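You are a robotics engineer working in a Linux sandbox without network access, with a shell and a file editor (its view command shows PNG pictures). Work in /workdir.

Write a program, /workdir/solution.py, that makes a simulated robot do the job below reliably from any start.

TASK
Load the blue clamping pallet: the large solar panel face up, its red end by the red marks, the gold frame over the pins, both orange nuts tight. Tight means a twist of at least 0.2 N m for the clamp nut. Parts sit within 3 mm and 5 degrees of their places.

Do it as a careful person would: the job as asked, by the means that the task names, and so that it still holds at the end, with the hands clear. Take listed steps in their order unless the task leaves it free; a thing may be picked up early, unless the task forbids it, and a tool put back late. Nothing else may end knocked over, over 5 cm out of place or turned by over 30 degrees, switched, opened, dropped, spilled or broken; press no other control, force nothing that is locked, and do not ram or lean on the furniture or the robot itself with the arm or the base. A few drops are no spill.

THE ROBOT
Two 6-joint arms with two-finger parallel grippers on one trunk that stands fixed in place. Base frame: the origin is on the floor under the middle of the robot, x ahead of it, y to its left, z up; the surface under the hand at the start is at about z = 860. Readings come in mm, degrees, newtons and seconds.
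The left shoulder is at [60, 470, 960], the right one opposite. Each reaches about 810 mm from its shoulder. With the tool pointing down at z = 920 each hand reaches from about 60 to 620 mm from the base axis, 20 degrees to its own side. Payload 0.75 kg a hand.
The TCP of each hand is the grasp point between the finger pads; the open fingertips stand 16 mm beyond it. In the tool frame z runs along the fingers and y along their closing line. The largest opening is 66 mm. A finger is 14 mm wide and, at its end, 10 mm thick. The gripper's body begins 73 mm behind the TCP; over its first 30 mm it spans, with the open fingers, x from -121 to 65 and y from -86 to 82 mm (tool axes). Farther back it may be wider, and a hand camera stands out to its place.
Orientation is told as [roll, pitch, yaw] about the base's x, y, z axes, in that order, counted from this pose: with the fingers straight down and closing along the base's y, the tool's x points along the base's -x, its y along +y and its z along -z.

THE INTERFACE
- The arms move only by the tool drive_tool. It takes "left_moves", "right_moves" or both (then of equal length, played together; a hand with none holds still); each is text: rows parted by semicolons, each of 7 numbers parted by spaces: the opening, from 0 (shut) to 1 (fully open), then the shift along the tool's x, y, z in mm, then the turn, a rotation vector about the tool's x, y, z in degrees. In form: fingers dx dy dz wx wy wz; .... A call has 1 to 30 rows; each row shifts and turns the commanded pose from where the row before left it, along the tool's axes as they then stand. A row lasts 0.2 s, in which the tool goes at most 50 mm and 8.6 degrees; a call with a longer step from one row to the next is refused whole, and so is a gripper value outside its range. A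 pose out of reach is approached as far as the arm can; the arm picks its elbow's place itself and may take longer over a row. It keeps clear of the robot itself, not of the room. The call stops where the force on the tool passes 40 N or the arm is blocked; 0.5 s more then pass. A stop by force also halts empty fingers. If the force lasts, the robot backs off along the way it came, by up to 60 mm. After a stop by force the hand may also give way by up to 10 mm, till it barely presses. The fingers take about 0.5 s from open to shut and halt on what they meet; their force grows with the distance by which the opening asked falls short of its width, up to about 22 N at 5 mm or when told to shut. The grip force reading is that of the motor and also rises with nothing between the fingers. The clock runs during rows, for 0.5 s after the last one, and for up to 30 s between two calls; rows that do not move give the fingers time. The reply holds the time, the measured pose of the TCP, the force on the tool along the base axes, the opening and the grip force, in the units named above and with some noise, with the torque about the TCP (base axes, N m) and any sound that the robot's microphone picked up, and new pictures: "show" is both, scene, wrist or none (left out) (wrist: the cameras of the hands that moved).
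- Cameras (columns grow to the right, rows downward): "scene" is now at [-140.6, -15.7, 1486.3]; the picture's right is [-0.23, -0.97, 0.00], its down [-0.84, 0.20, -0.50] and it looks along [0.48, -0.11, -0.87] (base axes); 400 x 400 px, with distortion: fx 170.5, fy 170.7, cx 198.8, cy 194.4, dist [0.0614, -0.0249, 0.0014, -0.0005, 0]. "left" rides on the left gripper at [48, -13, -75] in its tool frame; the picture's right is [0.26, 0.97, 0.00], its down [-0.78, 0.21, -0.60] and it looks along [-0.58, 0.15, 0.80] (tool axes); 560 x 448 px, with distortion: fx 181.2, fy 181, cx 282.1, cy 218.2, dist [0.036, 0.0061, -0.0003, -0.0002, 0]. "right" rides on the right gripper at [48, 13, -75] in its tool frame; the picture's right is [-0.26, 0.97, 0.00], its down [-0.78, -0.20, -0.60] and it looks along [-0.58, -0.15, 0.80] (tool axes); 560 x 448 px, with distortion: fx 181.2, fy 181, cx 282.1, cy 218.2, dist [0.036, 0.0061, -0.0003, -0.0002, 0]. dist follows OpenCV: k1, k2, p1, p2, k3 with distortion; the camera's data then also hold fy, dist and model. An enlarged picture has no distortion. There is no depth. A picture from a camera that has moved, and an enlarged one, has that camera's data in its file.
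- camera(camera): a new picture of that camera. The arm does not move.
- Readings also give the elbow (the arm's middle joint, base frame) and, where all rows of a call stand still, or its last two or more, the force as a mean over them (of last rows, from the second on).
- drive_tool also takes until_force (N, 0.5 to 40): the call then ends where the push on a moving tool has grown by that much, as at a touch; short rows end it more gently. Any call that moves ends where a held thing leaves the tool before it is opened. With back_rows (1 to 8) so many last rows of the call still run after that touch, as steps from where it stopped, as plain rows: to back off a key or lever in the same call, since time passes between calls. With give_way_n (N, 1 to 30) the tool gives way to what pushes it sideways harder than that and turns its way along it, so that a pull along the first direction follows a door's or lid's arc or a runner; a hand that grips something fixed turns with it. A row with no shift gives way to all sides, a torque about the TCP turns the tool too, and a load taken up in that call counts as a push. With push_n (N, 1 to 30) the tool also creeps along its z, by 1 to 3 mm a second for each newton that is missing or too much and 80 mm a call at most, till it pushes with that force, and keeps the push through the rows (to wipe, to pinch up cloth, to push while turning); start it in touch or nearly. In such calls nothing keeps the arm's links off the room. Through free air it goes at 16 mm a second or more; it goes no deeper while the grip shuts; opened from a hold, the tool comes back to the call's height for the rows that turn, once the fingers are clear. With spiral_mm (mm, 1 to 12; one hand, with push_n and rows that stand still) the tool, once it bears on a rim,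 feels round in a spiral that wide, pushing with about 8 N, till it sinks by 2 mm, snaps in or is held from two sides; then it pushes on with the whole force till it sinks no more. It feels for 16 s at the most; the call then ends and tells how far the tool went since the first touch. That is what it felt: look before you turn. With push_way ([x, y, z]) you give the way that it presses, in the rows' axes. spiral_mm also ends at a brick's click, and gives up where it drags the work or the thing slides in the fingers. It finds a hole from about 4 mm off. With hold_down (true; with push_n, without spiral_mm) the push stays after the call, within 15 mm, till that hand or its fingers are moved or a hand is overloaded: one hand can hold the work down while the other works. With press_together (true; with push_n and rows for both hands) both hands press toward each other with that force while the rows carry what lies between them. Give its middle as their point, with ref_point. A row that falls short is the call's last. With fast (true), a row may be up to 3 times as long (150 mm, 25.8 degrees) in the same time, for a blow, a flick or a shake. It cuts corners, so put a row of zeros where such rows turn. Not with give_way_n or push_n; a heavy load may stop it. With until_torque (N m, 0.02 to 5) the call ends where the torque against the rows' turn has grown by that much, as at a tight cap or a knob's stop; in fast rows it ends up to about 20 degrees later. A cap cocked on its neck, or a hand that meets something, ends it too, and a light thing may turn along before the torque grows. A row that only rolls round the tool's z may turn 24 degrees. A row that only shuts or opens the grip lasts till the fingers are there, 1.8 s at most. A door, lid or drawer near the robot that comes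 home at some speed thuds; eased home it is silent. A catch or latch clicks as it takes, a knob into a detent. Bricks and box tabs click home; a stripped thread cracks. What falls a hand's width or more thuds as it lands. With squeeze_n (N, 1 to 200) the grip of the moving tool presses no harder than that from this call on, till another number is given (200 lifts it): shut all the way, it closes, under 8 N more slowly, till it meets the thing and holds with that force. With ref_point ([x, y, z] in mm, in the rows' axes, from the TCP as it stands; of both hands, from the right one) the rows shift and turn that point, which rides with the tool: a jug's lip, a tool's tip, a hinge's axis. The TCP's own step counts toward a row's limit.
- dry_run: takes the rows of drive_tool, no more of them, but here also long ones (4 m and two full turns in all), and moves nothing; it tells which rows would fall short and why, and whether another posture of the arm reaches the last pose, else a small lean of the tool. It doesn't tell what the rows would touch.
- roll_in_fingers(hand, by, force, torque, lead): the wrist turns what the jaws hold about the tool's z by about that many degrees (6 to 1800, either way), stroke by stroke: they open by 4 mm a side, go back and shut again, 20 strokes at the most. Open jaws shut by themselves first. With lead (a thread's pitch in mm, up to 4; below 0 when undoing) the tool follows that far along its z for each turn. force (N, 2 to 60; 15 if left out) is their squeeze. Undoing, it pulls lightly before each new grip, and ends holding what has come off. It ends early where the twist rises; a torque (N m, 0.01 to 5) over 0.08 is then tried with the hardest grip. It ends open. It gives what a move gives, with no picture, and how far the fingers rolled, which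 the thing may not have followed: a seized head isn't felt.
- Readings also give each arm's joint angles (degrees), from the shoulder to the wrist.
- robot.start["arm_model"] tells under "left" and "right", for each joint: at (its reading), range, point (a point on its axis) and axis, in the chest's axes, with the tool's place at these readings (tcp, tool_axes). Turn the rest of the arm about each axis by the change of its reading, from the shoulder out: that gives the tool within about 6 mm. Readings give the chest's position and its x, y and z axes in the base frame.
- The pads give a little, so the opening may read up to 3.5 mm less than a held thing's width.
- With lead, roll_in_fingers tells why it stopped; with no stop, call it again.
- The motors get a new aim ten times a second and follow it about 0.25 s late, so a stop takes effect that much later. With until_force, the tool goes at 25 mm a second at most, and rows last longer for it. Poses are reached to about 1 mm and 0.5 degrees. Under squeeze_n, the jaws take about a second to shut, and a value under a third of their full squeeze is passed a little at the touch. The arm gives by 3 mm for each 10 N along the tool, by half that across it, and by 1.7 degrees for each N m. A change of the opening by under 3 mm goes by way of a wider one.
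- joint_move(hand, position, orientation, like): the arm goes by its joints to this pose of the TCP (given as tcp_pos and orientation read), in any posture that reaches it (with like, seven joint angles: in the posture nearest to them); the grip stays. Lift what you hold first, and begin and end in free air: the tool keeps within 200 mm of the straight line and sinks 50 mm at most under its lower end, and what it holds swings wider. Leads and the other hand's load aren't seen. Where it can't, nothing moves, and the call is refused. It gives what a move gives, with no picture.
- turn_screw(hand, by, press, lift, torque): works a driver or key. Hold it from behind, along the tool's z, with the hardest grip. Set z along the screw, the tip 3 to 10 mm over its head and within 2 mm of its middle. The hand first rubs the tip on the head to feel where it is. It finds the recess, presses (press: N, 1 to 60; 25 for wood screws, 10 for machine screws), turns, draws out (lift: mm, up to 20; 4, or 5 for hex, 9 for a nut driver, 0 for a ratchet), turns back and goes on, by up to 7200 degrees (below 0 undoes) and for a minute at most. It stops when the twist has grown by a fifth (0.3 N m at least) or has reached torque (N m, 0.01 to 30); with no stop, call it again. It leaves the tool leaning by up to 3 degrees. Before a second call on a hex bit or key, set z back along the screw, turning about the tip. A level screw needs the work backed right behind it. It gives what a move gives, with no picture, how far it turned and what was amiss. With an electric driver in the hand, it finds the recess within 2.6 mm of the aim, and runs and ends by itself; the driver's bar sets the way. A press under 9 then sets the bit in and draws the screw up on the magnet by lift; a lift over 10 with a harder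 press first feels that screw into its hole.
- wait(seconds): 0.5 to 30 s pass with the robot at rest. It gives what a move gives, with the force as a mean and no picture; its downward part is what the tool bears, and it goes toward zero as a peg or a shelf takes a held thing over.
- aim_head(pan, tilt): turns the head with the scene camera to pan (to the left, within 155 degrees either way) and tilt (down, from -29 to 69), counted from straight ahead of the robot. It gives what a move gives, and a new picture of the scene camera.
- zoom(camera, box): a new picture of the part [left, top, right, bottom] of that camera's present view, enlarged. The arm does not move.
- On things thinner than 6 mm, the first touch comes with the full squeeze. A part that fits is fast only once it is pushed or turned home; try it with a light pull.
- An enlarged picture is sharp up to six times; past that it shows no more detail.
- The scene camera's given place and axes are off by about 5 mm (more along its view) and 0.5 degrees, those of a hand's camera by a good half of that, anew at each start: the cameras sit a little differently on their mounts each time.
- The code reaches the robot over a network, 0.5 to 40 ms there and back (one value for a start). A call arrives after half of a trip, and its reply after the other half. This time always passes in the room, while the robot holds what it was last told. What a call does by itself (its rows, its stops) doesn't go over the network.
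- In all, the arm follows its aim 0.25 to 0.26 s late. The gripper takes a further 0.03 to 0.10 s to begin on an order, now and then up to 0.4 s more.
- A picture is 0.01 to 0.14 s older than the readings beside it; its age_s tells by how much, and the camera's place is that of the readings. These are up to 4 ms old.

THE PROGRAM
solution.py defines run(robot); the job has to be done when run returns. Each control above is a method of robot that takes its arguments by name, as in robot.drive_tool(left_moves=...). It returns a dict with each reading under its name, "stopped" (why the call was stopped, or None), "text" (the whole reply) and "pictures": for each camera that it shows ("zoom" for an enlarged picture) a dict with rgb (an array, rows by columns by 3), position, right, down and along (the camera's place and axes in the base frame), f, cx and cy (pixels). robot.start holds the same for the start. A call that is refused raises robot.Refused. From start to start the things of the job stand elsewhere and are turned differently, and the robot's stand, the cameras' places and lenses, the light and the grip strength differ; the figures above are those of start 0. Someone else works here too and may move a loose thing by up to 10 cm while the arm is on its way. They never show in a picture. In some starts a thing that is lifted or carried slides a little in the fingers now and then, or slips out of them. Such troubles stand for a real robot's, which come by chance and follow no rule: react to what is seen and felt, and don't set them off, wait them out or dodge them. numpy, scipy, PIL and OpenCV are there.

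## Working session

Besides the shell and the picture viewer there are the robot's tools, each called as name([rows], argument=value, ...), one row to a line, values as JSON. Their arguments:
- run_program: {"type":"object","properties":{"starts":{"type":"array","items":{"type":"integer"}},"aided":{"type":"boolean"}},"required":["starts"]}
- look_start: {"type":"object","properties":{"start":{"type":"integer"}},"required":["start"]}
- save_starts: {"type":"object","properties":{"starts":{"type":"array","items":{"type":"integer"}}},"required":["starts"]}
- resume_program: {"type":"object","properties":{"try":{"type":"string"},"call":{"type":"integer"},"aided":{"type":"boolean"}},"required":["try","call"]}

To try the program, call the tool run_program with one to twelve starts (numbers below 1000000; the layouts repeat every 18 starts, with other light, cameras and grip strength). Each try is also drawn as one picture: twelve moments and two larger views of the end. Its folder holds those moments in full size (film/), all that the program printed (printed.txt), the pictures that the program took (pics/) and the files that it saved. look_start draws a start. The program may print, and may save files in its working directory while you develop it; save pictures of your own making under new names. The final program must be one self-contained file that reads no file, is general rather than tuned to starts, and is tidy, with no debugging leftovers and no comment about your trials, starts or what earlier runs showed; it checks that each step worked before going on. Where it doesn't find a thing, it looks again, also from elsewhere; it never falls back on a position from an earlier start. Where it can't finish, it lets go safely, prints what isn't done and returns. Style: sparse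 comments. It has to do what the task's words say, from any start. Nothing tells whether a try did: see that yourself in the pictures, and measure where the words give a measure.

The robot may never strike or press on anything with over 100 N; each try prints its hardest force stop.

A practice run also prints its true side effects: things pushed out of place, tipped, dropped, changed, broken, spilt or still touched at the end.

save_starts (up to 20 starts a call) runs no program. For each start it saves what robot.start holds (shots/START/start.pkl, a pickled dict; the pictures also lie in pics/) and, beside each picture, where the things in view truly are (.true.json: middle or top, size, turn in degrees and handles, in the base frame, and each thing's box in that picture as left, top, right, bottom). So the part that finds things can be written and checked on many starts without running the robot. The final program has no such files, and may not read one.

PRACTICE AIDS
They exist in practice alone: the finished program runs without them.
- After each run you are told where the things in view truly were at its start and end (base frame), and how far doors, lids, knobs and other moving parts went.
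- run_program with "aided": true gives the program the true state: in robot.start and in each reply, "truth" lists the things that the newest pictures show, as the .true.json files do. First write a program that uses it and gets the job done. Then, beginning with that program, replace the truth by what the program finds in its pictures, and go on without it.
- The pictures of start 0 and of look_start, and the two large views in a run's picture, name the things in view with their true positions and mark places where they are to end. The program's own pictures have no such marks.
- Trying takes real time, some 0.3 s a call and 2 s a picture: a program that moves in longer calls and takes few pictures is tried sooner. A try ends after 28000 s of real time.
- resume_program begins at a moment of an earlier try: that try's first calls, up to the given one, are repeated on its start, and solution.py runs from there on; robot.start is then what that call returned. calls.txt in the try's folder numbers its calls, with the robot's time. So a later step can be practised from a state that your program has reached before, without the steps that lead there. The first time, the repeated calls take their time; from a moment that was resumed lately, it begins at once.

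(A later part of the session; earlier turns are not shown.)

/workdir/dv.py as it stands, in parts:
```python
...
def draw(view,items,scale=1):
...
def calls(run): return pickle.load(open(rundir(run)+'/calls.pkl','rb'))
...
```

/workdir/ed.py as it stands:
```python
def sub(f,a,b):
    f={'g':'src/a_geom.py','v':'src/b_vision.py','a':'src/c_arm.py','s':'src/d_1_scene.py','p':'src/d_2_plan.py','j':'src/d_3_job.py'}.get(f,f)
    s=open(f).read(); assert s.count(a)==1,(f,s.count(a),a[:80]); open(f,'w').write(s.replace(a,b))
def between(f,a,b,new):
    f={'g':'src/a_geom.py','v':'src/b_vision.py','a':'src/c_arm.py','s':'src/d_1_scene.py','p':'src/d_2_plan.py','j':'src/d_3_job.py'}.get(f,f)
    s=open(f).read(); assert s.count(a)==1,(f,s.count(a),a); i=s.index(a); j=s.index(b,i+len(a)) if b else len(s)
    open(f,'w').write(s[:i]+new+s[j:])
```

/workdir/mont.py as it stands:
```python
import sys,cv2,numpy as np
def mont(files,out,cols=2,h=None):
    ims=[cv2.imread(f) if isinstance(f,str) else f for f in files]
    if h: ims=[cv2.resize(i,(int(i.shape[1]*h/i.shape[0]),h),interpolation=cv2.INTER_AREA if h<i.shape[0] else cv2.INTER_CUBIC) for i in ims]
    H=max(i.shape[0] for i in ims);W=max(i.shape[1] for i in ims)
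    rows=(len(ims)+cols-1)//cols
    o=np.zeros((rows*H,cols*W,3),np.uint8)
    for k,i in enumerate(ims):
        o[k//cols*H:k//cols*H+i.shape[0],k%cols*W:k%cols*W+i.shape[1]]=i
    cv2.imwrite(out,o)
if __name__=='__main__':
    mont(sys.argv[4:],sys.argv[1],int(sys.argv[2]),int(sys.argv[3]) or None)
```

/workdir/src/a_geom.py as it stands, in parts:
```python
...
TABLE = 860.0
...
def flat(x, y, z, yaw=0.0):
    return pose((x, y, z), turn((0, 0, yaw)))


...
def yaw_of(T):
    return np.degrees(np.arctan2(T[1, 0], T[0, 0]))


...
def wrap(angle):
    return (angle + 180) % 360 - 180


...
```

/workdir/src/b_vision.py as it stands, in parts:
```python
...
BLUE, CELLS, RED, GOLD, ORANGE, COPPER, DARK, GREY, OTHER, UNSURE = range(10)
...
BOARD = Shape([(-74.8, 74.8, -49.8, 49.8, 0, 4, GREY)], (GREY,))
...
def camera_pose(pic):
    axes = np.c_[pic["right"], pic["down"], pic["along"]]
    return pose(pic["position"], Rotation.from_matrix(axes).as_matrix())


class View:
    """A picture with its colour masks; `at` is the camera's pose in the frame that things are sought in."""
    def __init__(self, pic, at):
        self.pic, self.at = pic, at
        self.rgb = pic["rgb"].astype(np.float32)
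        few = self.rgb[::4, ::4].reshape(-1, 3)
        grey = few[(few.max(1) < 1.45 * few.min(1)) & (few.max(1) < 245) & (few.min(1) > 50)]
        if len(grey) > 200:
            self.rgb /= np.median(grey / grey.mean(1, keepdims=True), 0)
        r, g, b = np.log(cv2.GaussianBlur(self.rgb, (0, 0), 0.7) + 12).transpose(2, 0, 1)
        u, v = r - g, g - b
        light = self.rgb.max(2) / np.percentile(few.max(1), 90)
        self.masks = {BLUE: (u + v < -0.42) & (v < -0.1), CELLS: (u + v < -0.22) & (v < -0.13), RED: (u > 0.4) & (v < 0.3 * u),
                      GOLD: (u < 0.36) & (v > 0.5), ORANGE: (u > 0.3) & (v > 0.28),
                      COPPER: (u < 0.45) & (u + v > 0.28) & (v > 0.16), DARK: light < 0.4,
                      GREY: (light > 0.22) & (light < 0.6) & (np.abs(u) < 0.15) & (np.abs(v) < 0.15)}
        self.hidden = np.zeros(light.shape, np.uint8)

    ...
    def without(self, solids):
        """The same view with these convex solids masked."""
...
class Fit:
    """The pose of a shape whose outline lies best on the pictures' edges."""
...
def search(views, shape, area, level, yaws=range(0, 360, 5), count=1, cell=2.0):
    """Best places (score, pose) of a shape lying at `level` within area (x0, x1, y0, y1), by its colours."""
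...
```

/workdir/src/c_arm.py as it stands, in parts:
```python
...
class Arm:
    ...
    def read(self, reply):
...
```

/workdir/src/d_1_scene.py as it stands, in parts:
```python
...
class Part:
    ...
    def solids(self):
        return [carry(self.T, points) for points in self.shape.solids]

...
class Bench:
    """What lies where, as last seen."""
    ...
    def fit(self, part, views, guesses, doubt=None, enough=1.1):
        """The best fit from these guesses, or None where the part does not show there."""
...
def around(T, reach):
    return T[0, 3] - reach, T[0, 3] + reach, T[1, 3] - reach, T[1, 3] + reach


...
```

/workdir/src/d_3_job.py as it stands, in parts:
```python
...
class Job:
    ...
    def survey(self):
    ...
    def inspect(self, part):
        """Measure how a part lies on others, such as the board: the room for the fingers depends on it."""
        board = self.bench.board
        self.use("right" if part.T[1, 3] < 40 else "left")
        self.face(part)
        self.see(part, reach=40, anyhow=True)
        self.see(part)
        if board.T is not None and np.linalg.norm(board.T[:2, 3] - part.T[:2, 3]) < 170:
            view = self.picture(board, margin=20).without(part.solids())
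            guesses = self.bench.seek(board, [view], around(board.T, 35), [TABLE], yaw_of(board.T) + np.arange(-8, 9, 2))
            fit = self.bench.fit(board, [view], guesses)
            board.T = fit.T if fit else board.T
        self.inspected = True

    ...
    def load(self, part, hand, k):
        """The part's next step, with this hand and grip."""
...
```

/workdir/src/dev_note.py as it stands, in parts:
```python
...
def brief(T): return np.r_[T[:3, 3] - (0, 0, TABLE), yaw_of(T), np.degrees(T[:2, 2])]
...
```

```bash
cd /workdir && ls *.py shots shots/0 shots/0/pics runs | head -120; python3 tb.py 2>&1 | tail -30
```

```text
ba.py
ba2.py
ba3.py
dv.py
ed.py
jl.py
kin.py
lag.py
lay.py
map.py
mont.py
pl.py
refine.py
s2.py
s3.py
show.py
sim.py
solution.py
sv.py
sysid.py
t1.py
t2.py
t3.py
tab.py
tb.py
tt.py
tw.py
tz.py

runs:
002_start1
003_start0
004_start0
005_start0
006_start0
007_start0
008_start0
009_start5
009_start6
010_start0
010_start1
010_start15
010_start16
010_start2
010_start3
010_start4
010_start5
010_start8
010_start9
011_start15
012_start15
013_start15
014_start16
015_start16
016_start16
017_start16
018_start16
019_start16
020_start13
021_start13
021_start23
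022_start13
023_start13
024_start13
025_start13
026_start13
027_start13
028_start13
029_start13
030_start13
031_start13
032_start0
032_start13
032_start5
033_start0
033_start13
033_start5
034_start0
035_start0
036_start0
037_start0
038_start0
039_start19
039_start21
039_start22
039_start25
039_start26
039_start33
040_start18
040_start31
040_start5
041_start20
041_start23
041_start31
041_start36

shots:
0
1
10
11
12
13
14
15
16
17
2
3
4
5
6
7
8
9

shots/0:
pics
start.pkl

038_start0 6 scene [-3. -4. -0.] old [-7.  4.  0.] 0.8 seek 0.44 [-4.  5. -2.] short [-6.  4. -1.] 0.79 fromscene [-7.  4.  0.] 0.80
038_start0 14 scene [-3. -4.  0.] old [-3.  3.  0.] 0.82 seek 0.56 [-4.  3.  0.] short [-3.  3.  0.] 0.82 fromscene [-3.  3.  0.] 0.82
038_start0 39 scene [-3. -4.  0.] old [-3.  3.  0.] 0.83 seek 0.54 [-4.  3. -2.] short [-3.  3.  0.] 0.83 fromscene [-3.  3.  0.] 0.83
038_start0 50 scene [-3. -4.  0.] old [-2.  3.  0.] 0.83 seek 0.55 [-2.  3.  0.] short [-2.  3.  0.] 0.83 fromscene [-2.  3.  0.] 0.83
038_start0 75 scene [-4. -4.  0.] old [-2.  3.  0.] 0.84 seek 0.53 [-3.  3.  0.] short [-2.  3.  0.] 0.84 fromscene [-2.  3.  0.] 0.84
038_start0 91 scene [-3. -4.  0.] old [-3.  3.  0.] 0.86 seek 0.54 [-4.  3. -2.] short [-3.  3.  0.] 0.86 fromscene [-3.  3.  0.] 0.86
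038_start0 116 scene [-4. -4.  0.] old [-2.  2.  0.] 0.87 seek 0.52 [-3.  3. -2.] short [-2.  2.  0.] 0.87 fromscene [-2.  2.  0.] 0.87
038_start0 141 scene [-4. -4.  0.] old [-2.  3.  0.] 0.83 seek 0.53 [-3.  3. -2.] short [-2.  3.  0.] 0.83 fromscene [-2.  3.  0.] 0.84
038_start0 166 scene [-4. -4. -0.] old [-3.  2. -1.] 0.85 seek 0.56 [-5.  3. -0.] short [-3.  2. -1.] 0.85 fromscene [-3.  2. -1.] 0.85
038_start0 191 scene [-4. -4. -0.] old [-3.  3. -0.] 0.88 seek 0.53 [-3.  3. -0.] short [-3.  3. -0.] 0.88 fromscene [-3.  3. -0.] 0.88
039_start19 6 scene [  7. -16.  -0.] old [-1. -3. -1.] 0.71 seek 0.55 [ 2. -3. -0.] short [-1. -3. -1.] 0.72 fromscene [ 5. -6. -1.] 0.37
039_start21 14 scene [-11.   6.   1.] old [-5. -1. -1.] 0.85 seek 0.40 [0. 1. 1.] short [-4.  0. -1.] 0.79 fromscene [-5. -1. -1.] 0.85
039_start22 6 scene [ 9. 15. -2.] old [-8.  2. -2.] 0.71 seek 0.40 [-4.  4.  0.] short [-5.  2. -0.] 0.51 fromscene [ 4.  3. -1.] 0.62
039_start25 6 scene [ 8. -5. -0.] old [11.  1.  1.] 0.44 seek 0.86 [11.  0.  4.] short [11.  0.  1.] 0.45 fromscene [11.  1.  1.] 0.44
039_start26 6 scene [16. 11. -1.] old [ 7. -3. -1.] 0.69 seek 0.51 [11. -2. -3.] short [ 7. -3. -1.] 0.69 fromscene [17. 14. -2.] 0.08
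039_start26 13 scene [ 3.  7. -0.] old [ 4. -4. -1.] 0.91 seek 0.39 [12. -0. -0.] short [11. -1. -1.] 0.53 fromscene [-0.  5. -1.] 0.83
039_start33 6 scene [-1. -1. -0.] old [-0. 12.  0.] 0.82 seek 0.60 [ 4. 12.  2.] short [ 5. 12.  1.] 0.65 fromscene [-4.  2.  0.] 0.54
039_start33 12 scene [-3. -0. -0.] old [-2. 13.  1.] 0.7 seek 0.34 [-0. 13.  2.] short [-2. 13.  1.] 0.71 fromscene [-4.  5.  1.] 0.30
039_start33 20 scene [-3. -0. -0.] old [-2. 11.  1.] 0.79 seek 0.42 [-0. 11.  4.] short [-2. 11.  1.] 0.75 fromscene [-2. 11.  1.] 0.79
040_start18 6 scene [ 4. -6.  1.] old [-2.  4.  0.] 0.88 seek 0.43 [ 1.  5. -3.] short [-2.  5. -1.] 0.79 fromscene [-2.  4.  0.] 0.88
040_start5 6 scene [ 5. 13.  1.] old [32.  9.  0.] 0.29 seek 0.49 [36. 10.  1.] short [33.  9.  0.] 0.28 fromscene [ 4. -0. -1.] 0.82
040_start5 130 scene [-1. 12.  0.] old [-1. -8.  3.] 0.24 seek 0.45 [  0. -15.   8.] short [ -0. -12.   6.] 0.18 fromscene [-1. 12. -2.] 0.33
040_start5 153 scene [ 1. 13.  1.] old [ 6. -1.  0.] 0.65 seek 0.52 [ 6. -0. -1.] short [ 6. -1.  0.] 0.65 fromscene [-0. 10. -0.] 0.42
040_start5 165 scene [17. 13.  1.] old [-1. -1.  1.] 0.5 seek 0.39 [ 2. -2. -5.] short [ 3. -4. -4.] 0.31 fromscene [20. 16.  1.] 0.33
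041_start20 6 scene [ 5.  5. -0.] old [ 4. -0. -1.] 0.8 seek 0.87 [ 4.  0. -0.] short [ 4. -0. -1.] 0.80 fromscene [ 4. -0. -1.] 0.80
041_start23 6 scene [ 14.   5. -12.] old [ 16.   5. -12.] 0.52 seek 0.47 [ 19.   8. -12.] short [ 16.   7. -12.] 0.49 fromscene [ 16.   5. -12.] 0.50
041_start23 12 scene [2. 6. 0.] old [-11.  -3.  -0.] 0.49 seek 0.36 [-19.  -5.  -2.] short [-22.  -4.   0.] 0.25 fromscene [ 1. -1. -1.] 0.77
041_start23 17 scene [2. 6. 0.] old [-11.  -1.  -0.] 0.48 seek 0.39 [-19.  -1.  -2.] short [-17.  -2.   1.] 0.26 fromscene [ 1.  1. -1.] 0.76
041_start31 6 scene [-12.  24.  85.] old [-9. 29. 84.] 0.52 seek 0.29 [-7. 33. 83.] short [-8. 32. 84.] 0.50 fromscene [-9. 29. 84.] 0.53
041_start36 6 scene [6. 7. 0.] old [-4.  1. -0.] 0.88 seek 0.48 [-3.  2. -2.] short [-4.  1. -0.] 0.89 fromscene [-4.  1. -0.] 0.88
```

```bash
cd /workdir && cat src/z_log.py src/dev_note.py build.sh; ls runs/041_start31 runs/041_start31/pics | head -40; cat sv.py | head -40
```

```text
import pickle as _pk, glob as _gl
REPLAY = globals().get("REPLAY")
class _Rec:
    def __init__(s,robot):
        s._r=robot;s.Refused=robot.Refused;s.old=[]
        if REPLAY: s.old=_pk.load(open(_gl.glob('/workdir/runs/%s*/calls.pkl'%REPLAY[0])[0],'rb'))[:REPLAY[1]+1]
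        s.start=s.old[0][2] if s.old else robot.start;s.log=[('start',{},s.start)]
    def __getattr__(s,n):
        f=getattr(s._r,n)
        def g(**k):
            i=len(s.log)
            if i<len(s.old):
                assert s.old[i][0]==n,(i,n,s.old[i][0]);r=s.old[i][2]
            else: r=f(**k)
            s.log.append((n,k,r));CALL[0]=i;LAST[0]=r;return r
        return g
_run=run
def run(robot):
    rec=_Rec(robot)
    import sys,io
    out=sys.stdout;sys.stdout=log=open('log.txt','w',buffering=1)
    try: _run(rec)
    except Exception:
        import traceback;print(traceback.format_exc());print('TROUBLE CRASH',traceback.format_exc()[-120:].replace(chr(10),' '))
    finally:
        sys.stdout=out;log.close();L=open('log.txt').read().splitlines();T=[l.replace('TROUBLE the ','')[:60] for l in L if 'TROUBLE' in l];print(len(T),'troubles:',' | '.join(T[:4]),'||',L[-1][:90])
        _pk.dump(rec.log,open('calls.pkl','wb'));_pk.dump(VIEWS,open('views.pkl','wb'))
np.set_printoptions(precision=2, suppress=True, linewidth=200)
CALL = [0]
def note(*a):
    if not globals().get("REPLAY") or CALL[0] >= REPLAY[1] - 1:
        print("#%d" % CALL[0], *[round(float(x), 2) if isinstance(x, (float, np.floating)) else x for x in a])
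def truth(r, name): return [t for t in r.get('truth', []) if t['name'] == name]
def brief(T): return np.r_[T[:3, 3] - (0, 0, TABLE), yaw_of(T), np.degrees(T[:2, 2])]
VIEWS = []
LOUD = False
def shape_name(shape): return ([k for k, v in globals().items() if v is shape] + ["pallet_with_panel(%.2f,%.2f)" % tuple(shape.boxes[-1, :4].reshape(2, 2).mean(1) - (36.2, 0)) if len(shape.boxes) > 9 and shape.boxes[-1, 0] > 0 else "pallet_with_panel(%.2f,%.2f)" % tuple(shape.boxes[-1, :4].reshape(2, 2).mean(1) + (36.2, 0))])[0]
def tr(a):
    r = LAST[0]
    p = truth(r, "clamping pallet"); n = [t for t in truth(r, "clamp nut") if t["centre"][2] > 880]
    return [("true", t["centre"], t["yaw"]) for t in p] + [(t["centre"][2], wrap(t["yaw"] - p[0]["yaw"])) for t in n if p]
LAST = [{}]
#!/bin/bash
cd /workdir
case "$1" in
final) cat src/a_geom.py src/b_vision.py src/c_arm.py src/d_*.py | grep -v '# dev$' > solution.py;;
exp) cat src/a_geom.py src/b_vision.py src/c_arm.py src/dev_note.py $(ls src/d_*.py 2>/dev/null) src/exp.py src/z_log.py > solution.py;;
*) cat src/a_geom.py src/b_vision.py src/c_arm.py src/dev_note.py src/d_*.py src/z_log.py > solution.py;;
esac
python3 -m py_compile solution.py
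runs/041_start31:
calls.pkl
calls.txt
film
film.png
log.txt
pics
printed.txt
solution.py
views.pkl

runs/041_start31/pics:
000_left.json
000_left.png
000_right.json
000_right.png
000_scene.json
000_scene.png
004_zoom.json
004_zoom.png
007_zoom.json
007_zoom.png
011_zoom.json
011_zoom.png
012_scene.json
012_scene.png
013_zoom.json
013_zoom.png
014_zoom.json
014_zoom.png
015_zoom.json
015_zoom.png
018_zoom.json
018_zoom.png
019_zoom.json
019_zoom.png
021_zoom.json
021_zoom.png
022_zoom.json
022_zoom.png
exec(open('lay.py').read().split("if __name__")[0])
quiet='-v' not in sys.argv
if quiet: note=lambda *a:None
N={'pallet':'clamping pallet','frame':'clamp frame','panel':'large solar panel','nut':'clamp nut','board':'ribbed parts board'}
for s in [int(a) for a in sys.argv[1:] if a!='-v']:
    c=calls(f'010_start{s}');L=layout(s)
    pics=[r['pictures']['zoom'] for n,k,r in c if n=='zoom' and k['camera']=='scene']
    vs=[View(p,camera_pose(p)) for p in pics];b=Bench(None);t=time.time()
    m=b.survey(vs);print('==',s,'front',b.front,'missing',[p.name for p in m],round(time.time()-t,1))
    for p in b.parts:
        if p.T is not None:
            t=min(L[N[p.name]],key=lambda t:np.hypot(*(t['centre'][:2]-p.T[:2,3])))
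            print('   ',p.name,(p.T[:2,3]-t['centre'][:2]).round(0),round(p.T[2,3]-860),round(wrap(yaw_of(p.T)-t['yaw'])),round(tilt_of(p.T)-t['tilt']),end=';')
    print()
```

```bash
cd /workdir && cat > sb.py <<'EOF'
# scene board check: first survey of stored runs
exec(open('dv.py').read())
def note(*a): pass
def first_surveys():
    seen=set()
    for d in sorted(glob.glob('runs/0[1-9]*'),reverse=True):
        if not os.path.exists(d+'/calls.pkl'): continue
        s=int(d.split('start')[1])
        if s in seen: continue
        c=pickle.load(open(d+'/calls.pkl','rb'))
        z=[(k,r) for n,k,r in c if n=='zoom' and k['camera']=='scene'][:3]
        if len(z)<3: continue
        tr=[t for n,k,r in c for t in r.get('truth',[]) if 'board' in t['name']]
        if not tr: continue
        seen.add(s)
        yield d[5:],[r['pictures']['zoom'] for k,r in z],tr[0]
import os
if not os.path.exists('tmp/surveys.pkl'): pickle.dump(list(first_surveys()),open('tmp/surveys.pkl','wb'))
S=pickle.load(open('tmp/surveys.pkl','rb'))
if __name__=='__main__':
  for run,pics,t in S:
    vs=[View(p,camera_pose(p)) for p in pics];b=Bench(None);b.survey(vs)
    e=lambda T:np.r_[T[:2,3]-t['centre'][:2],wrap(2*(yaw_of(T)-t['yaw']))/2].round()
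    others=[p for p in b.parts if p is not b.board and p.T is not None]
    free=[v.without([s for o in others for s in o.solids()]) for v in vs]
    pl=search(free,BOARD,(b.front-10,b.front+275,-420,580),TABLE,count=3)
    out=[]
    for sc,T in pl[:2]:
        f=Fit(free,BOARD,T,(15,15,1,.5,.5,8));out.append('%.2f %s -> %s %d %.2f'%(sc,e(T),e(f.T),f.count,f.share))
    print(run,np.round(t['centre'][:2]),round(t['yaw']),e(b.board.T) if b.board.T is not None else None,'|',' | '.join(out))
EOF
time python3 sb.py
```

```text
041_start36 [ 337. -259.] -92 [6. 7. 0.] | 0.48 [ 8.  7. -3.] -> [6. 7. 0.] 214 0.95 | 0.38 [  6. -43.   2.] -> [  6. -36.   3.] 166 0.63
041_start31 [ 394. -236.] -85 [-12.  24.  85.] | 0.33 [-9. 28. 85.] -> [-12.  24.  85.] 96 0.45 | 0.26 [115. 398. -15.] -> [105. 408.  -5.] 111 0.29
041_start23 [ 393. -202.] -78 [ 14.   5. -12.] | 0.57 [ 15.   4. -12.] -> [ 14.   5. -12.] 200 0.76 | 0.50 [-163. -176.   88.] -> [-157. -170.   88.] 31 0.09
041_start20 [ 407. -216.] -83 [ 5.  5. -0.] | 0.79 [ 6.  4. -2.] -> [ 5.  5. -0.] 387 0.95 | 0.33 [ 14. -46.   3.] -> [ 12. -48.  -0.] 93 0.27
040_start5 [ 393. -202.] -78 [ 5. 13.  1.] | 0.60 [ 2. 12.  3.] -> [ 5. 13.  1.] 296 0.73 | 0.55 [-168. -152.   78.] -> [-161. -155.   79.] 72 0.22
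040_start18 [ 338. -259.] -92 [ 4. -6.  1.] | 0.49 [ 2. -5.  2.] -> [ 4. -6.  1.] 221 0.84 | 0.42 [  2. -55.   2.] -> [  4. -50.   2.] 117 0.44
039_start33 [ 393. -299.] -114 [-1. -1. -0.] | 0.60 [-1. -1. -1.] -> [-1. -1. -0.] 212 0.79 | 0.31 [115. 421.  14.] -> [144. 420.  24.] 180 0.40
039_start26 [ 513. -289.] -67 [15. 11. -1.] | 0.56 [ 6.  7. -3.] -> [15. 11. -1.] 179 0.54 | 0.31 [104. 395.   2.] -> [108. 403.  -3.] 84 0.28
039_start25 [ 360. -210.] -90 [ 8. -5. -0.] | 0.77 [12. -4.  0.] -> [ 8. -5. -0.] 188 0.56 | 0.39 [14. 46.  0.] -> [15. 39.  0.] 172 0.47
039_start22 [ 504. -215.] -88 [ 9. 15. -2.] | 0.45 [ 8. 15. -2.] -> [ 9. 15. -2.] 208 0.67 | 0.29 [154. 395. -12.] -> [143. 401.  -2.] 128 0.30
039_start21 [ 331. -283.] -92 [-11.   6.   1.] | 0.47 [-8.  5.  2.] -> [-11.   6.   1.] 257 0.94 | 0.41 [-118. -129.   67.] -> [-112. -122.   63.] 15 0.10
039_start19 [ 453. -185.] -116 [  7. -16.  -0.] | 0.51 [  7. -17.   1.] -> [  7. -16.  -0.] 255 0.72 | 0.30 [ 3. 33. 86.] -> [  2.  31. -90.] 137 0.31
038_start0 [ 338. -259.] -92 [-3. -4. -0.] | 0.45 [-2. -5. -3.] -> [-3. -4. -0.] 213 0.96 | 0.39 [168. 365.   7.] -> [157. 357.   9.] 68 0.19
033_start13 [ 394. -236.] -85 [ -8.  22. -90.] | 0.54 [-167. -180.   80.] -> [-162. -186.   85.] 67 0.27 | 0.35 [-9. 26. 85.] -> [ -8.  22. -90.] 227 0.55
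010_start9 [ 492. -122.] -71 [-2. -8. -0.] | 0.50 [ 1. -8.  1.] -> [-2. -8. -0.] 400 0.93 | 0.31 [ 15. -58.  -4.] -> [ 11. -39. -19.] 209 0.56
010_start8 [ 513. -289.] -67 [-3. 10. -1.] | 0.56 [ 0.  9. -3.] -> [-3. 10. -1.] 262 0.84 | 0.28 [ 90. 355.  67.] -> [ 93. 355.  67.] 66 0.46
010_start4 [ 504. -215.] -88 [-3. -1. -1.] | 0.51 [-4. -1. -2.] -> [-3. -1. -1.] 204 0.70 | 0.27 [-16.  49.  73.] -> [-18.  36.  71.] 105 0.25
010_start3 [ 331. -283.] -92 [6. 4. 1.] | 0.47 [9. 3. 2.] -> [6. 4. 1.] 254 0.93 | 0.35 [ 9. 53.  2.] -> [10. 55. -2.] 183 0.71
010_start2 [ 407. -216.] -83 [ 6. -1. -1.] | 0.83 [ 9. -2. -2.] -> [ 6. -1. -1.] 298 0.73 | 0.36 [ 3. 48. -7.] -> [-10.  50.  -8.] 241 0.60
010_start16 [363. -96.] -59 [-8.  1. -1.] | 0.72 [-8.  2. -1.] -> [-8.  1. -1.] 417 0.89 | 0.46 [-144. -248.   54.] -> [-140. -246.   52.] 18 0.06
010_start15 [ 393. -298.] -114 [-2. -1.  0.] | 0.60 [-1. -2. -1.] -> [-2. -1.  0.] 240 0.89 | 0.29 [-173.  562.  -66.] -> [-177.  557.  -66.] 71 0.31
010_start1 [ 453. -185.] -116 [ 6. -3. -0.] | 0.45 [ 6. -3.  1.] -> [ 6. -3. -0.] 263 0.72 | 0.33 [158. 399.  31.] -> [147. 404.  26.] 164 0.42
real	1m8.258s
user	1m7.084s
sys	0m1.631s
```

```bash
cd /workdir && cat > sb2.py <<'EOF'
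exec(open('sb.py').read().split("if __name__")[0])
ims=[]
for run,pics,t in S:
    if run in sys.argv[1:]:
        v=View(pics[0],camera_pose(pics[0]))
        T=flat(*t['centre'][:2],TABLE,t['yaw'])
        im=draw(v,[(BOARD,T)],1.5)
        m=cv2.resize((v.masks[GREY]*255).astype(np.uint8),None,fx=1.5,fy=1.5)
        ims.append(np.vstack([im,np.dstack([m]*3)]))
cv2.imwrite('tmp/a.png',np.hstack(ims))
EOF
python3 sb2.py 041_start31 041_start23 039_start26
```

```text
(no output)
```

View /workdir/tmp/a.png

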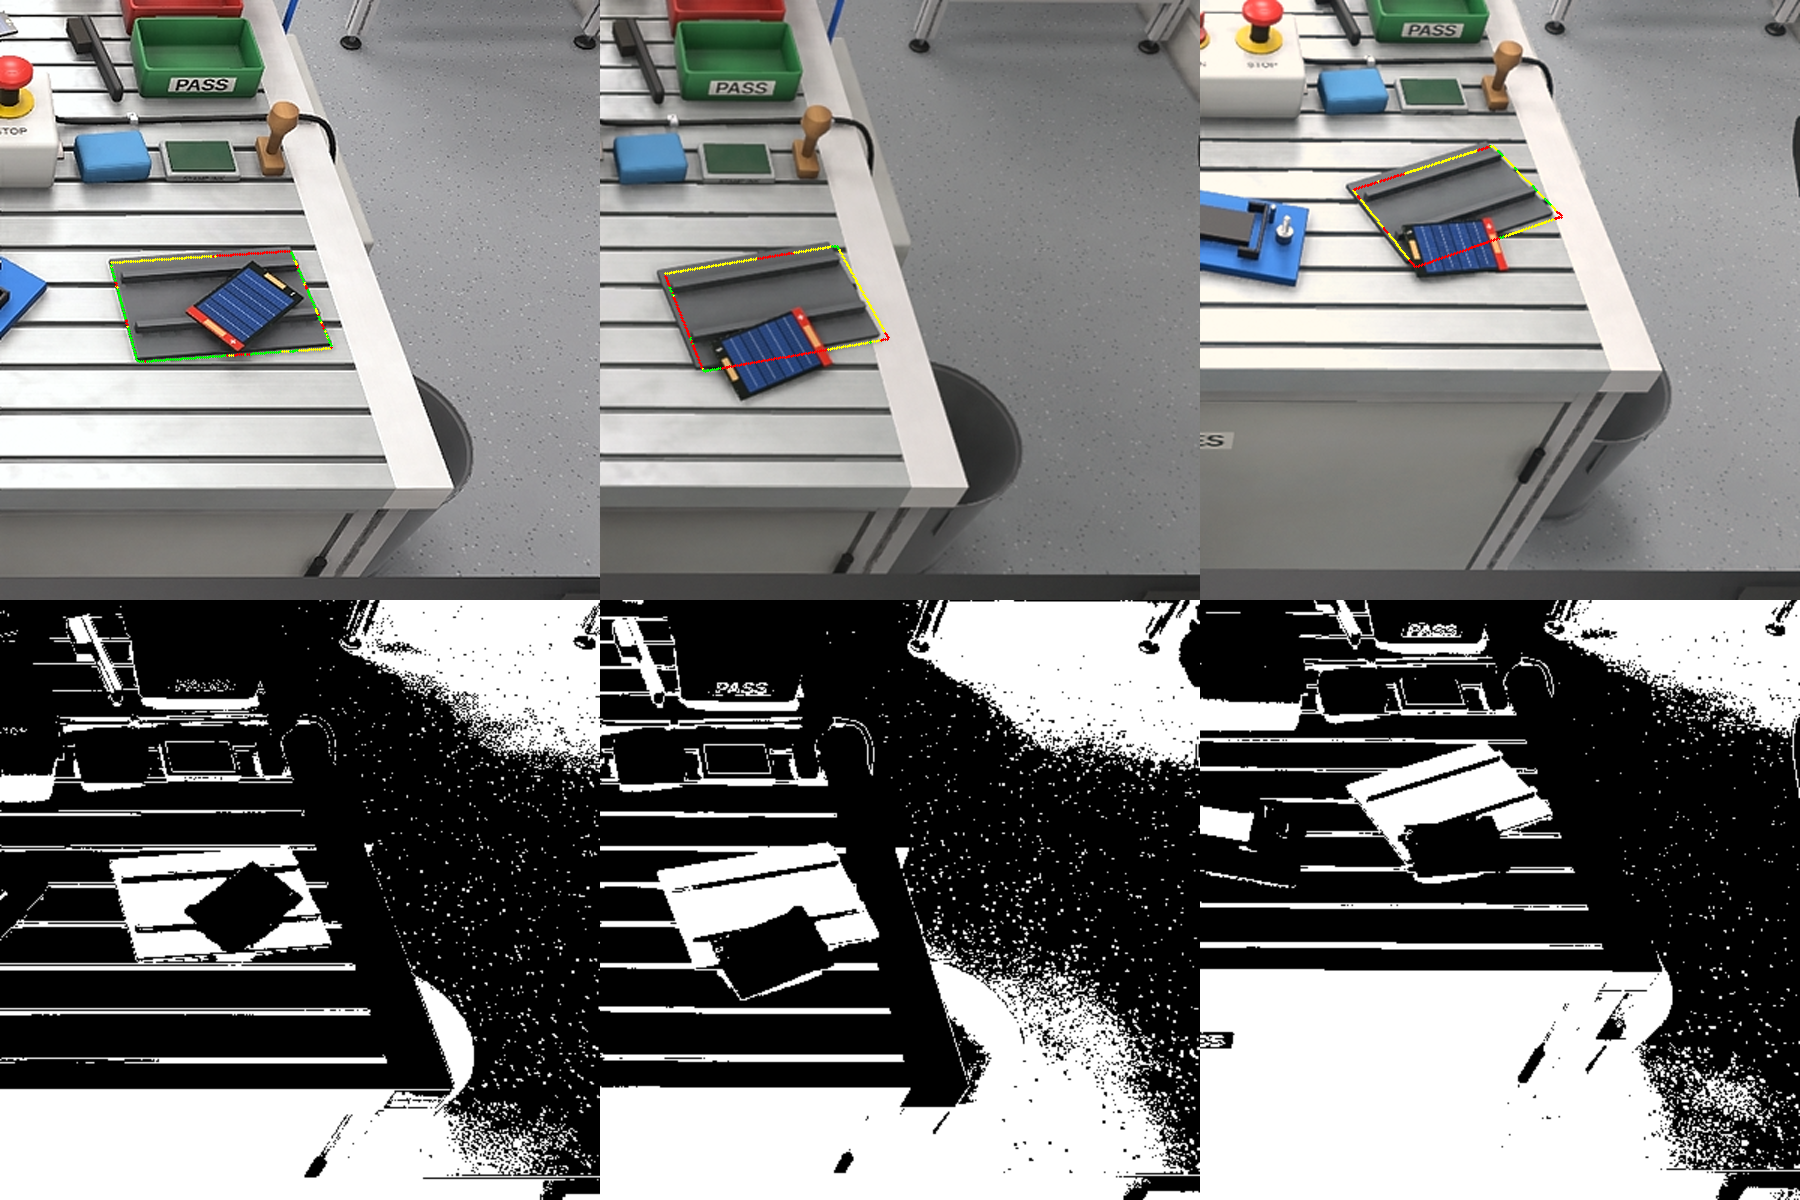

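```bash
cd /workdir && cat > sb2.py <<'EOF'
exec(open('sb.py').read().split("if __name__")[0])
ims=[]
for run,pics,t in S:
    if run in sys.argv[1:]:
        vs=[View(p,camera_pose(p)) for p in pics];b=Bench(None);b.survey(vs)
        others=[p for p in b.parts if p is not b.board and p.T is not None]
        for p in others: print(p.name,brief(p.T))
        free=[v.without([s for o in others for s in o.solids()]) for v in vs]
        T=flat(*t['centre'][:2],TABLE,t['yaw'])
        print(search(free,BOARD,around(T,10),TABLE,[t['yaw']]))
        for v in free[:2]:
            im=draw(v,[(BOARD,b.board.T)],1)
            m=(v.masks[GREY]*255).astype(np.uint8)
            ims.append(np.vstack([im,np.dstack([m]*3)]))
cv2.imwrite('tmp/a.png',np.hstack(ims))
EOF
python3 sb2.py 041_start31 041_start23
```

```text
pallet [375.86 -22.04  -0.05 -38.54   0.05   0.17]
frame [370.93 164.11   0.61 165.73  -0.31  -0.35]
panel [ 388.96 -255.47    7.81  -50.09   -0.98   -0.28]
nut [449.11 258.93  -0.16  -2.64   0.09   0.03]
nut [356.78 254.19  -0.16  -2.34   0.07   0.04]
[(np.float64(0.3049284815788269), array([[   0.09,    1.  ,    0.  ,  398.  ],
       [  -1.  ,    0.09,   -0.  , -236.  ],
       [  -0.  ,    0.  ,    1.  ,  860.  ],
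       [   0.  ,    0.  ,    0.  ,    1.  ]]))]
pallet [ 335.25   45.      0.38 -113.7    -0.38    0.06]
frame [429.21 217.22   0.85 174.19  -0.78  -0.53]
panel [ 344.77 -192.41    5.14  114.58  -14.72   -5.74]
nut [291.95 236.62  -0.15  -3.55   0.06   0.02]
nut [338.7  297.12  -0.15  -1.67   0.07   0.05]
[(np.float64(0.5883856415748596), array([[   0.21,    0.98,    0.  ,  397.  ],
       [  -0.98,    0.21,   -0.  , -196.  ],
       [  -0.  ,    0.  ,    1.  ,  860.  ],
       [   0.  ,    0.  ,    0.  ,    1.  ]]))]
```

View /workdir/tmp/a.png

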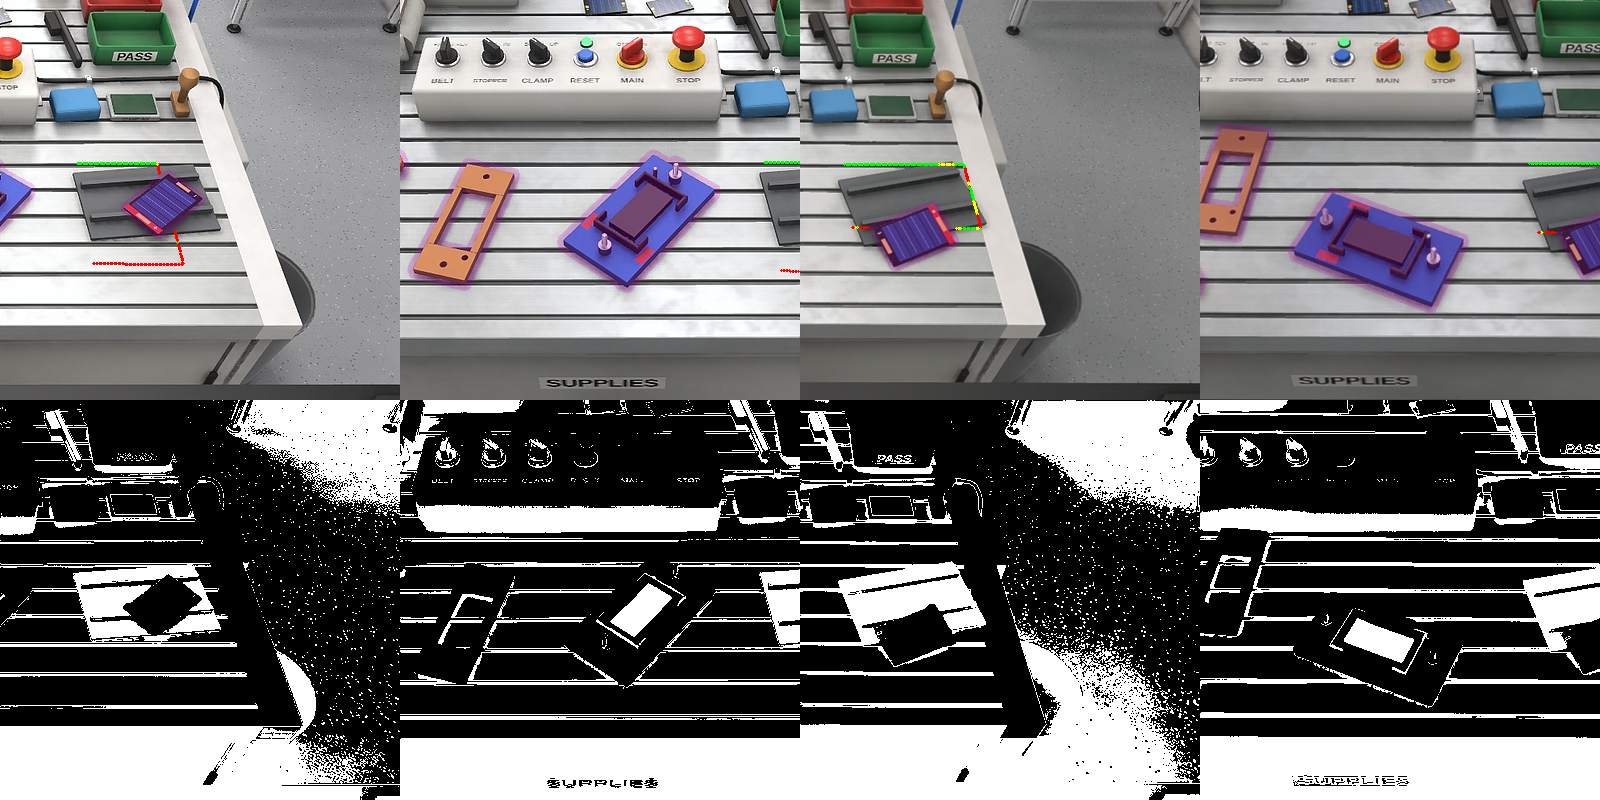

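```bash
cd /workdir && python3 - <<'EOF'
from ed import *
sub('v','''        self.masks = {BLUE''','''        slot = np.ones((int(np.clip(7 * pic["f"] / abs(at[2, 3] - TABLE), 1, 25)) | 1,) * 2, np.uint8)
        drab = np.uint8((light > 0.08) & (light < 0.6) & (np.abs(u) < 0.17) & (np.abs(v) < 0.17))
        self.masks = {BLUE''')
sub('v','''GREY: (light > 0.22) & (light < 0.6) & (np.abs(u) < 0.15) & (np.abs(v) < 0.15)}''','''GREY: cv2.morphologyEx(drab, cv2.MORPH_OPEN, slot)}''')
EOF
python3 sb.py | cut -c1-110 & python3 tb.py | grep -v 038_ ; wait
```

```text
039_start19 6 scene [  7. -16.  -0.] old [-1. -3. -1.] 0.71 seek 0.68 [ 2. -3. -0.] short [-1. -3. -1.] 0.73 fromscene [-1. -3. -1.] 0.73
039_start21 14 scene [-11.   6.   1.] old [-5. -1. -1.] 0.85 seek 0.54 [ 0.  3. -1.] short [-3.  1. -1.] 0.87 fromscene [-3.  0. -1.] 0.86
039_start22 6 scene [ 9. 15. -2.] old [-8.  2. -2.] 0.71 seek 0.61 [0. 6. 4.] short [-3.  4.  2.] 0.46 fromscene [-1.  3.  0.] 0.47
039_start25 6 scene [ 8. -5. -0.] old [11.  1.  1.] 0.44 seek 0.88 [9. 0. 2.] short [ 8.  1. -1.] 0.73 fromscene [ 8.  1. -1.] 0.73
039_start26 6 scene [16. 11. -1.] old [ 7. -3. -1.] 0.69 seek 0.73 [11. -2. -3.] short [ 7. -3. -1.] 0.62 fromscene [ 7.  9. -1.] 0.34
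039_start26 13 scene [ 3.  7. -0.] old [ 4. -4. -1.] 0.91 seek 0.57 [10.  2.  4.] short [ 5. -1. -1.] 0.92 fromscene [ 2.  6. -1.] 0.58
039_start33 6 scene [-1. -1. -0.] old [-0. 12.  0.] 0.82 seek 0.75 [ 4. 12.  2.] short [-0. 11.  1.] 0.79 fromscene [-4.  1.  1.] 0.52
039_start33 12 scene [-3. -0. -0.] old [-2. 13.  1.] 0.7 seek 0.51 [-0. 13.  2.] short [-1. 12.  1.] 0.73 fromscene [-1. 12.  1.] 0.73
039_start33 20 scene [-3. -0. -0.] old [-2. 11.  1.] 0.79 seek 0.59 [-2. 11.  2.] short [-1. 11.  1.] 0.78 fromscene [-1. 11.  1.] 0.78
040_start18 6 scene [ 4. -6.  1.] old [-2.  4.  0.] 0.88 seek 0.58 [-1.  5. -1.] short [-2.  4.  0.] 0.81 fromscene [-2.  4.  0.] 0.83
040_start5 6 scene [ 5. 13.  1.] old [32.  9.  0.] 0.29 seek 0.61 [14.  8. -7.] short [ 6.  1. -1.] 0.73 fromscene [ 4. -0. -1.] 0.79
040_start5 130 scene [-1. 12.  0.] old [-1. -8.  3.] 0.24 seek 0.61 [-2. -7.  6.] short [-0. -0.  0.] 0.72 fromscene [-2. 12. -1.] 0.44
040_start5 153 scene [ 1. 13.  1.] old [ 6. -1.  0.] 0.65 seek 0.68 [ 6. -0. -3.] short [ 2. -1. -1.] 0.58 fromscene [ 2. -1. -1.] 0.59
040_start5 165 scene [17. 13.  1.] old [-1. -1.  1.] 0.5 seek 0.51 [ 0. -2. -5.] short [-1. -1.  1.] 0.53 fromscene [20. 13.  0.] 0.32
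041_start20 6 scene [ 5.  5. -0.] old [ 4. -0. -1.] 0.8 seek 0.95 [ 4.  0. -0.] short [ 4. -0. -1.] 0.79 fromscene [ 4. -0. -1.] 0.79
041_start23 6 scene [ 14.   5. -12.] old [ 16.   5. -12.] 0.52 seek 0.62 [ 17.   8. -12.] short [ 16.   6. -12.] 0.24 fromscene [ 2. -1. -1.] 0.79
041_start23 12 scene [2. 6. 0.] old [-11.  -3.  -0.] 0.49 seek 0.54 [ 3.  1. -2.] short [ 2. -1. -0.] 0.79 fromscene [ 2. -1. -0.] 0.79
041_start23 17 scene [2. 6. 0.] old [-11.  -1.  -0.] 0.48 seek 0.55 [ 3.  5. -4.] short [ 2.  1. -0.] 0.76 fromscene [ 2.  1. -0.] 0.76
041_start31 6 scene [-12.  24.  85.] old [-9. 29. 84.] 0.52 seek 0.30 [-11.  31.  85.] short [-12.  27.  89.] 0.37 fromscene [-19.  27.  89.] 0.82
041_start36 6 scene [6. 7. 0.] old [-4.  1. -0.] 0.88 seek 0.64 [-3.  2. -2.] short [-4.  1. -0.] 0.85 fromscene [-4.  1. -0.] 0.85
041_start36 [ 337. -259.] -92 [6. 7. 0.] | 0.59 [ 6.  7. -3.] -> [6. 7. 0.] 214 0.95 | 0.38 [  4. -43.   2.] -
041_start31 [ 394. -236.] -85 [2. 1. 0.] | 0.48 [ 3.  0. -0.] -> [2. 1. 0.] 349 0.87 | 0.30 [-3. 50. 60.] -> [
041_start23 [ 393. -202.] -78 [4. 7. 0.] | 0.70 [ 5.  6. -2.] -> [4. 7. 0.] 345 0.86 | 0.50 [-165. -150.   78.
041_start20 [ 407. -216.] -83 [ 5.  5. -0.] | 0.90 [ 6.  4. -2.] -> [ 5.  5. -0.] 350 0.86 | 0.39 [ 14. -46.  
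040_start5 [ 393. -202.] -78 [-0. 12.  1.] | 0.71 [ 2. 12.  3.] -> [-0. 12.  1.] 356 0.87 | 0.56 [-168. -146. 
040_start18 [ 338. -259.] -92 [ 4. -6.  1.] | 0.59 [ 2. -5.  2.] -> [ 4. -6.  1.] 222 0.84 | 0.38 [  2. -55.  
039_start33 [ 393. -299.] -114 [-1. -1. -0.] | 0.73 [-1. -1. -1.] -> [-1. -1. -0.] 214 0.80 | 0.31 [19. 49. 24
039_start26 [ 513. -289.] -67 [ 5.  7. -1.] | 0.71 [ 6.  7. -3.] -> [ 5.  7. -1.] 264 0.84 | 0.34 [ 20. -43. -
039_start25 [ 360. -210.] -90 [ 8. -5. -0.] | 0.85 [12. -4.  0.] -> [ 8. -5. -0.] 187 0.56 | 0.37 [10. 46.  0.
039_start22 [ 504. -215.] -88 [ 3. 16.  1.] | 0.58 [ 6. 15.  3.] -> [ 3. 16.  1.] 309 0.72 | 0.28 [154. 393.  
039_start21 [ 331. -283.] -92 [-11.   5.   1.] | 0.59 [-10.   5.   2.] -> [-11.   5.   1.] 258 0.94 | 0.38 [-1
039_start19 [ 453. -185.] -116 [  7. -16.  -0.] | 0.58 [  7. -17.   1.] -> [  7. -16.  -0.] 243 0.68 | 0.32 [1
038_start0 [ 338. -259.] -92 [-3. -4. -0.] | 0.59 [-2. -5. -3.] -> [-3. -4. -0.] 213 0.96 | 0.38 [168. 365.   
033_start13 [ 394. -236.] -85 [ 4. -1.  1.] | 0.42 [ 5. -4. -0.] -> [ 4. -1.  1.] 318 0.80 | 0.35 [-167. -170.
010_start9 [ 492. -122.] -71 [ 1. -8. -0.] | 0.67 [ 1. -6. -4.] -> [ 1. -8. -0.] 369 0.85 | 0.40 [ 15. -56.  -
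010_start8 [ 513. -289.] -67 [-3. 10. -1.] | 0.70 [ 0.  9. -3.] -> [-3. 10. -1.] 214 0.69 | 0.33 [ 18. -41.  -
010_start4 [ 504. -215.] -88 [-11.  -1.   0.] | 0.60 [-8. -1.  3.] -> [-11.  -1.   0.] 211 0.73 | 0.24 [-16.  
010_start3 [ 331. -283.] -92 [6. 4. 1.] | 0.61 [7. 3. 2.] -> [6. 4. 1.] 257 0.94 | 0.39 [ 7. 53.  2.] -> [ 8. 
010_start2 [ 407. -216.] -83 [ 6. -1. -1.] | 0.87 [ 7. -2. -2.] -> [ 6. -1. -1.] 295 0.72 | 0.38 [ 15. -52.   
010_start16 [363. -96.] -59 [-8.  1. -1.] | 0.87 [-8.  0. -1.] -> [-8.  1. -1.] 407 0.87 | 0.58 [-140. -214.  
010_start15 [ 393. -298.] -114 [-2. -1.  0.] | 0.74 [-3. -2. -1.] -> [-2. -1.  0.] 239 0.88 | 0.30 [17. 48. 24
010_start1 [ 453. -185.] -116 [ 6. -3. -0.] | 0.57 [ 6. -3.  1.] -> [ 6. -3. -0.] 265 0.73 | 0.34 [158. 397.  
```

```bash
cd /workdir && python3 - <<'EOF'
from ed import *
sub('j','''            fit = self.bench.fit(board, [view], guesses)
''','''            fit = self.bench.fit(board, [view], [board.T, *guesses])
''')
EOF
./build.sh
```

```text
(no output)
```

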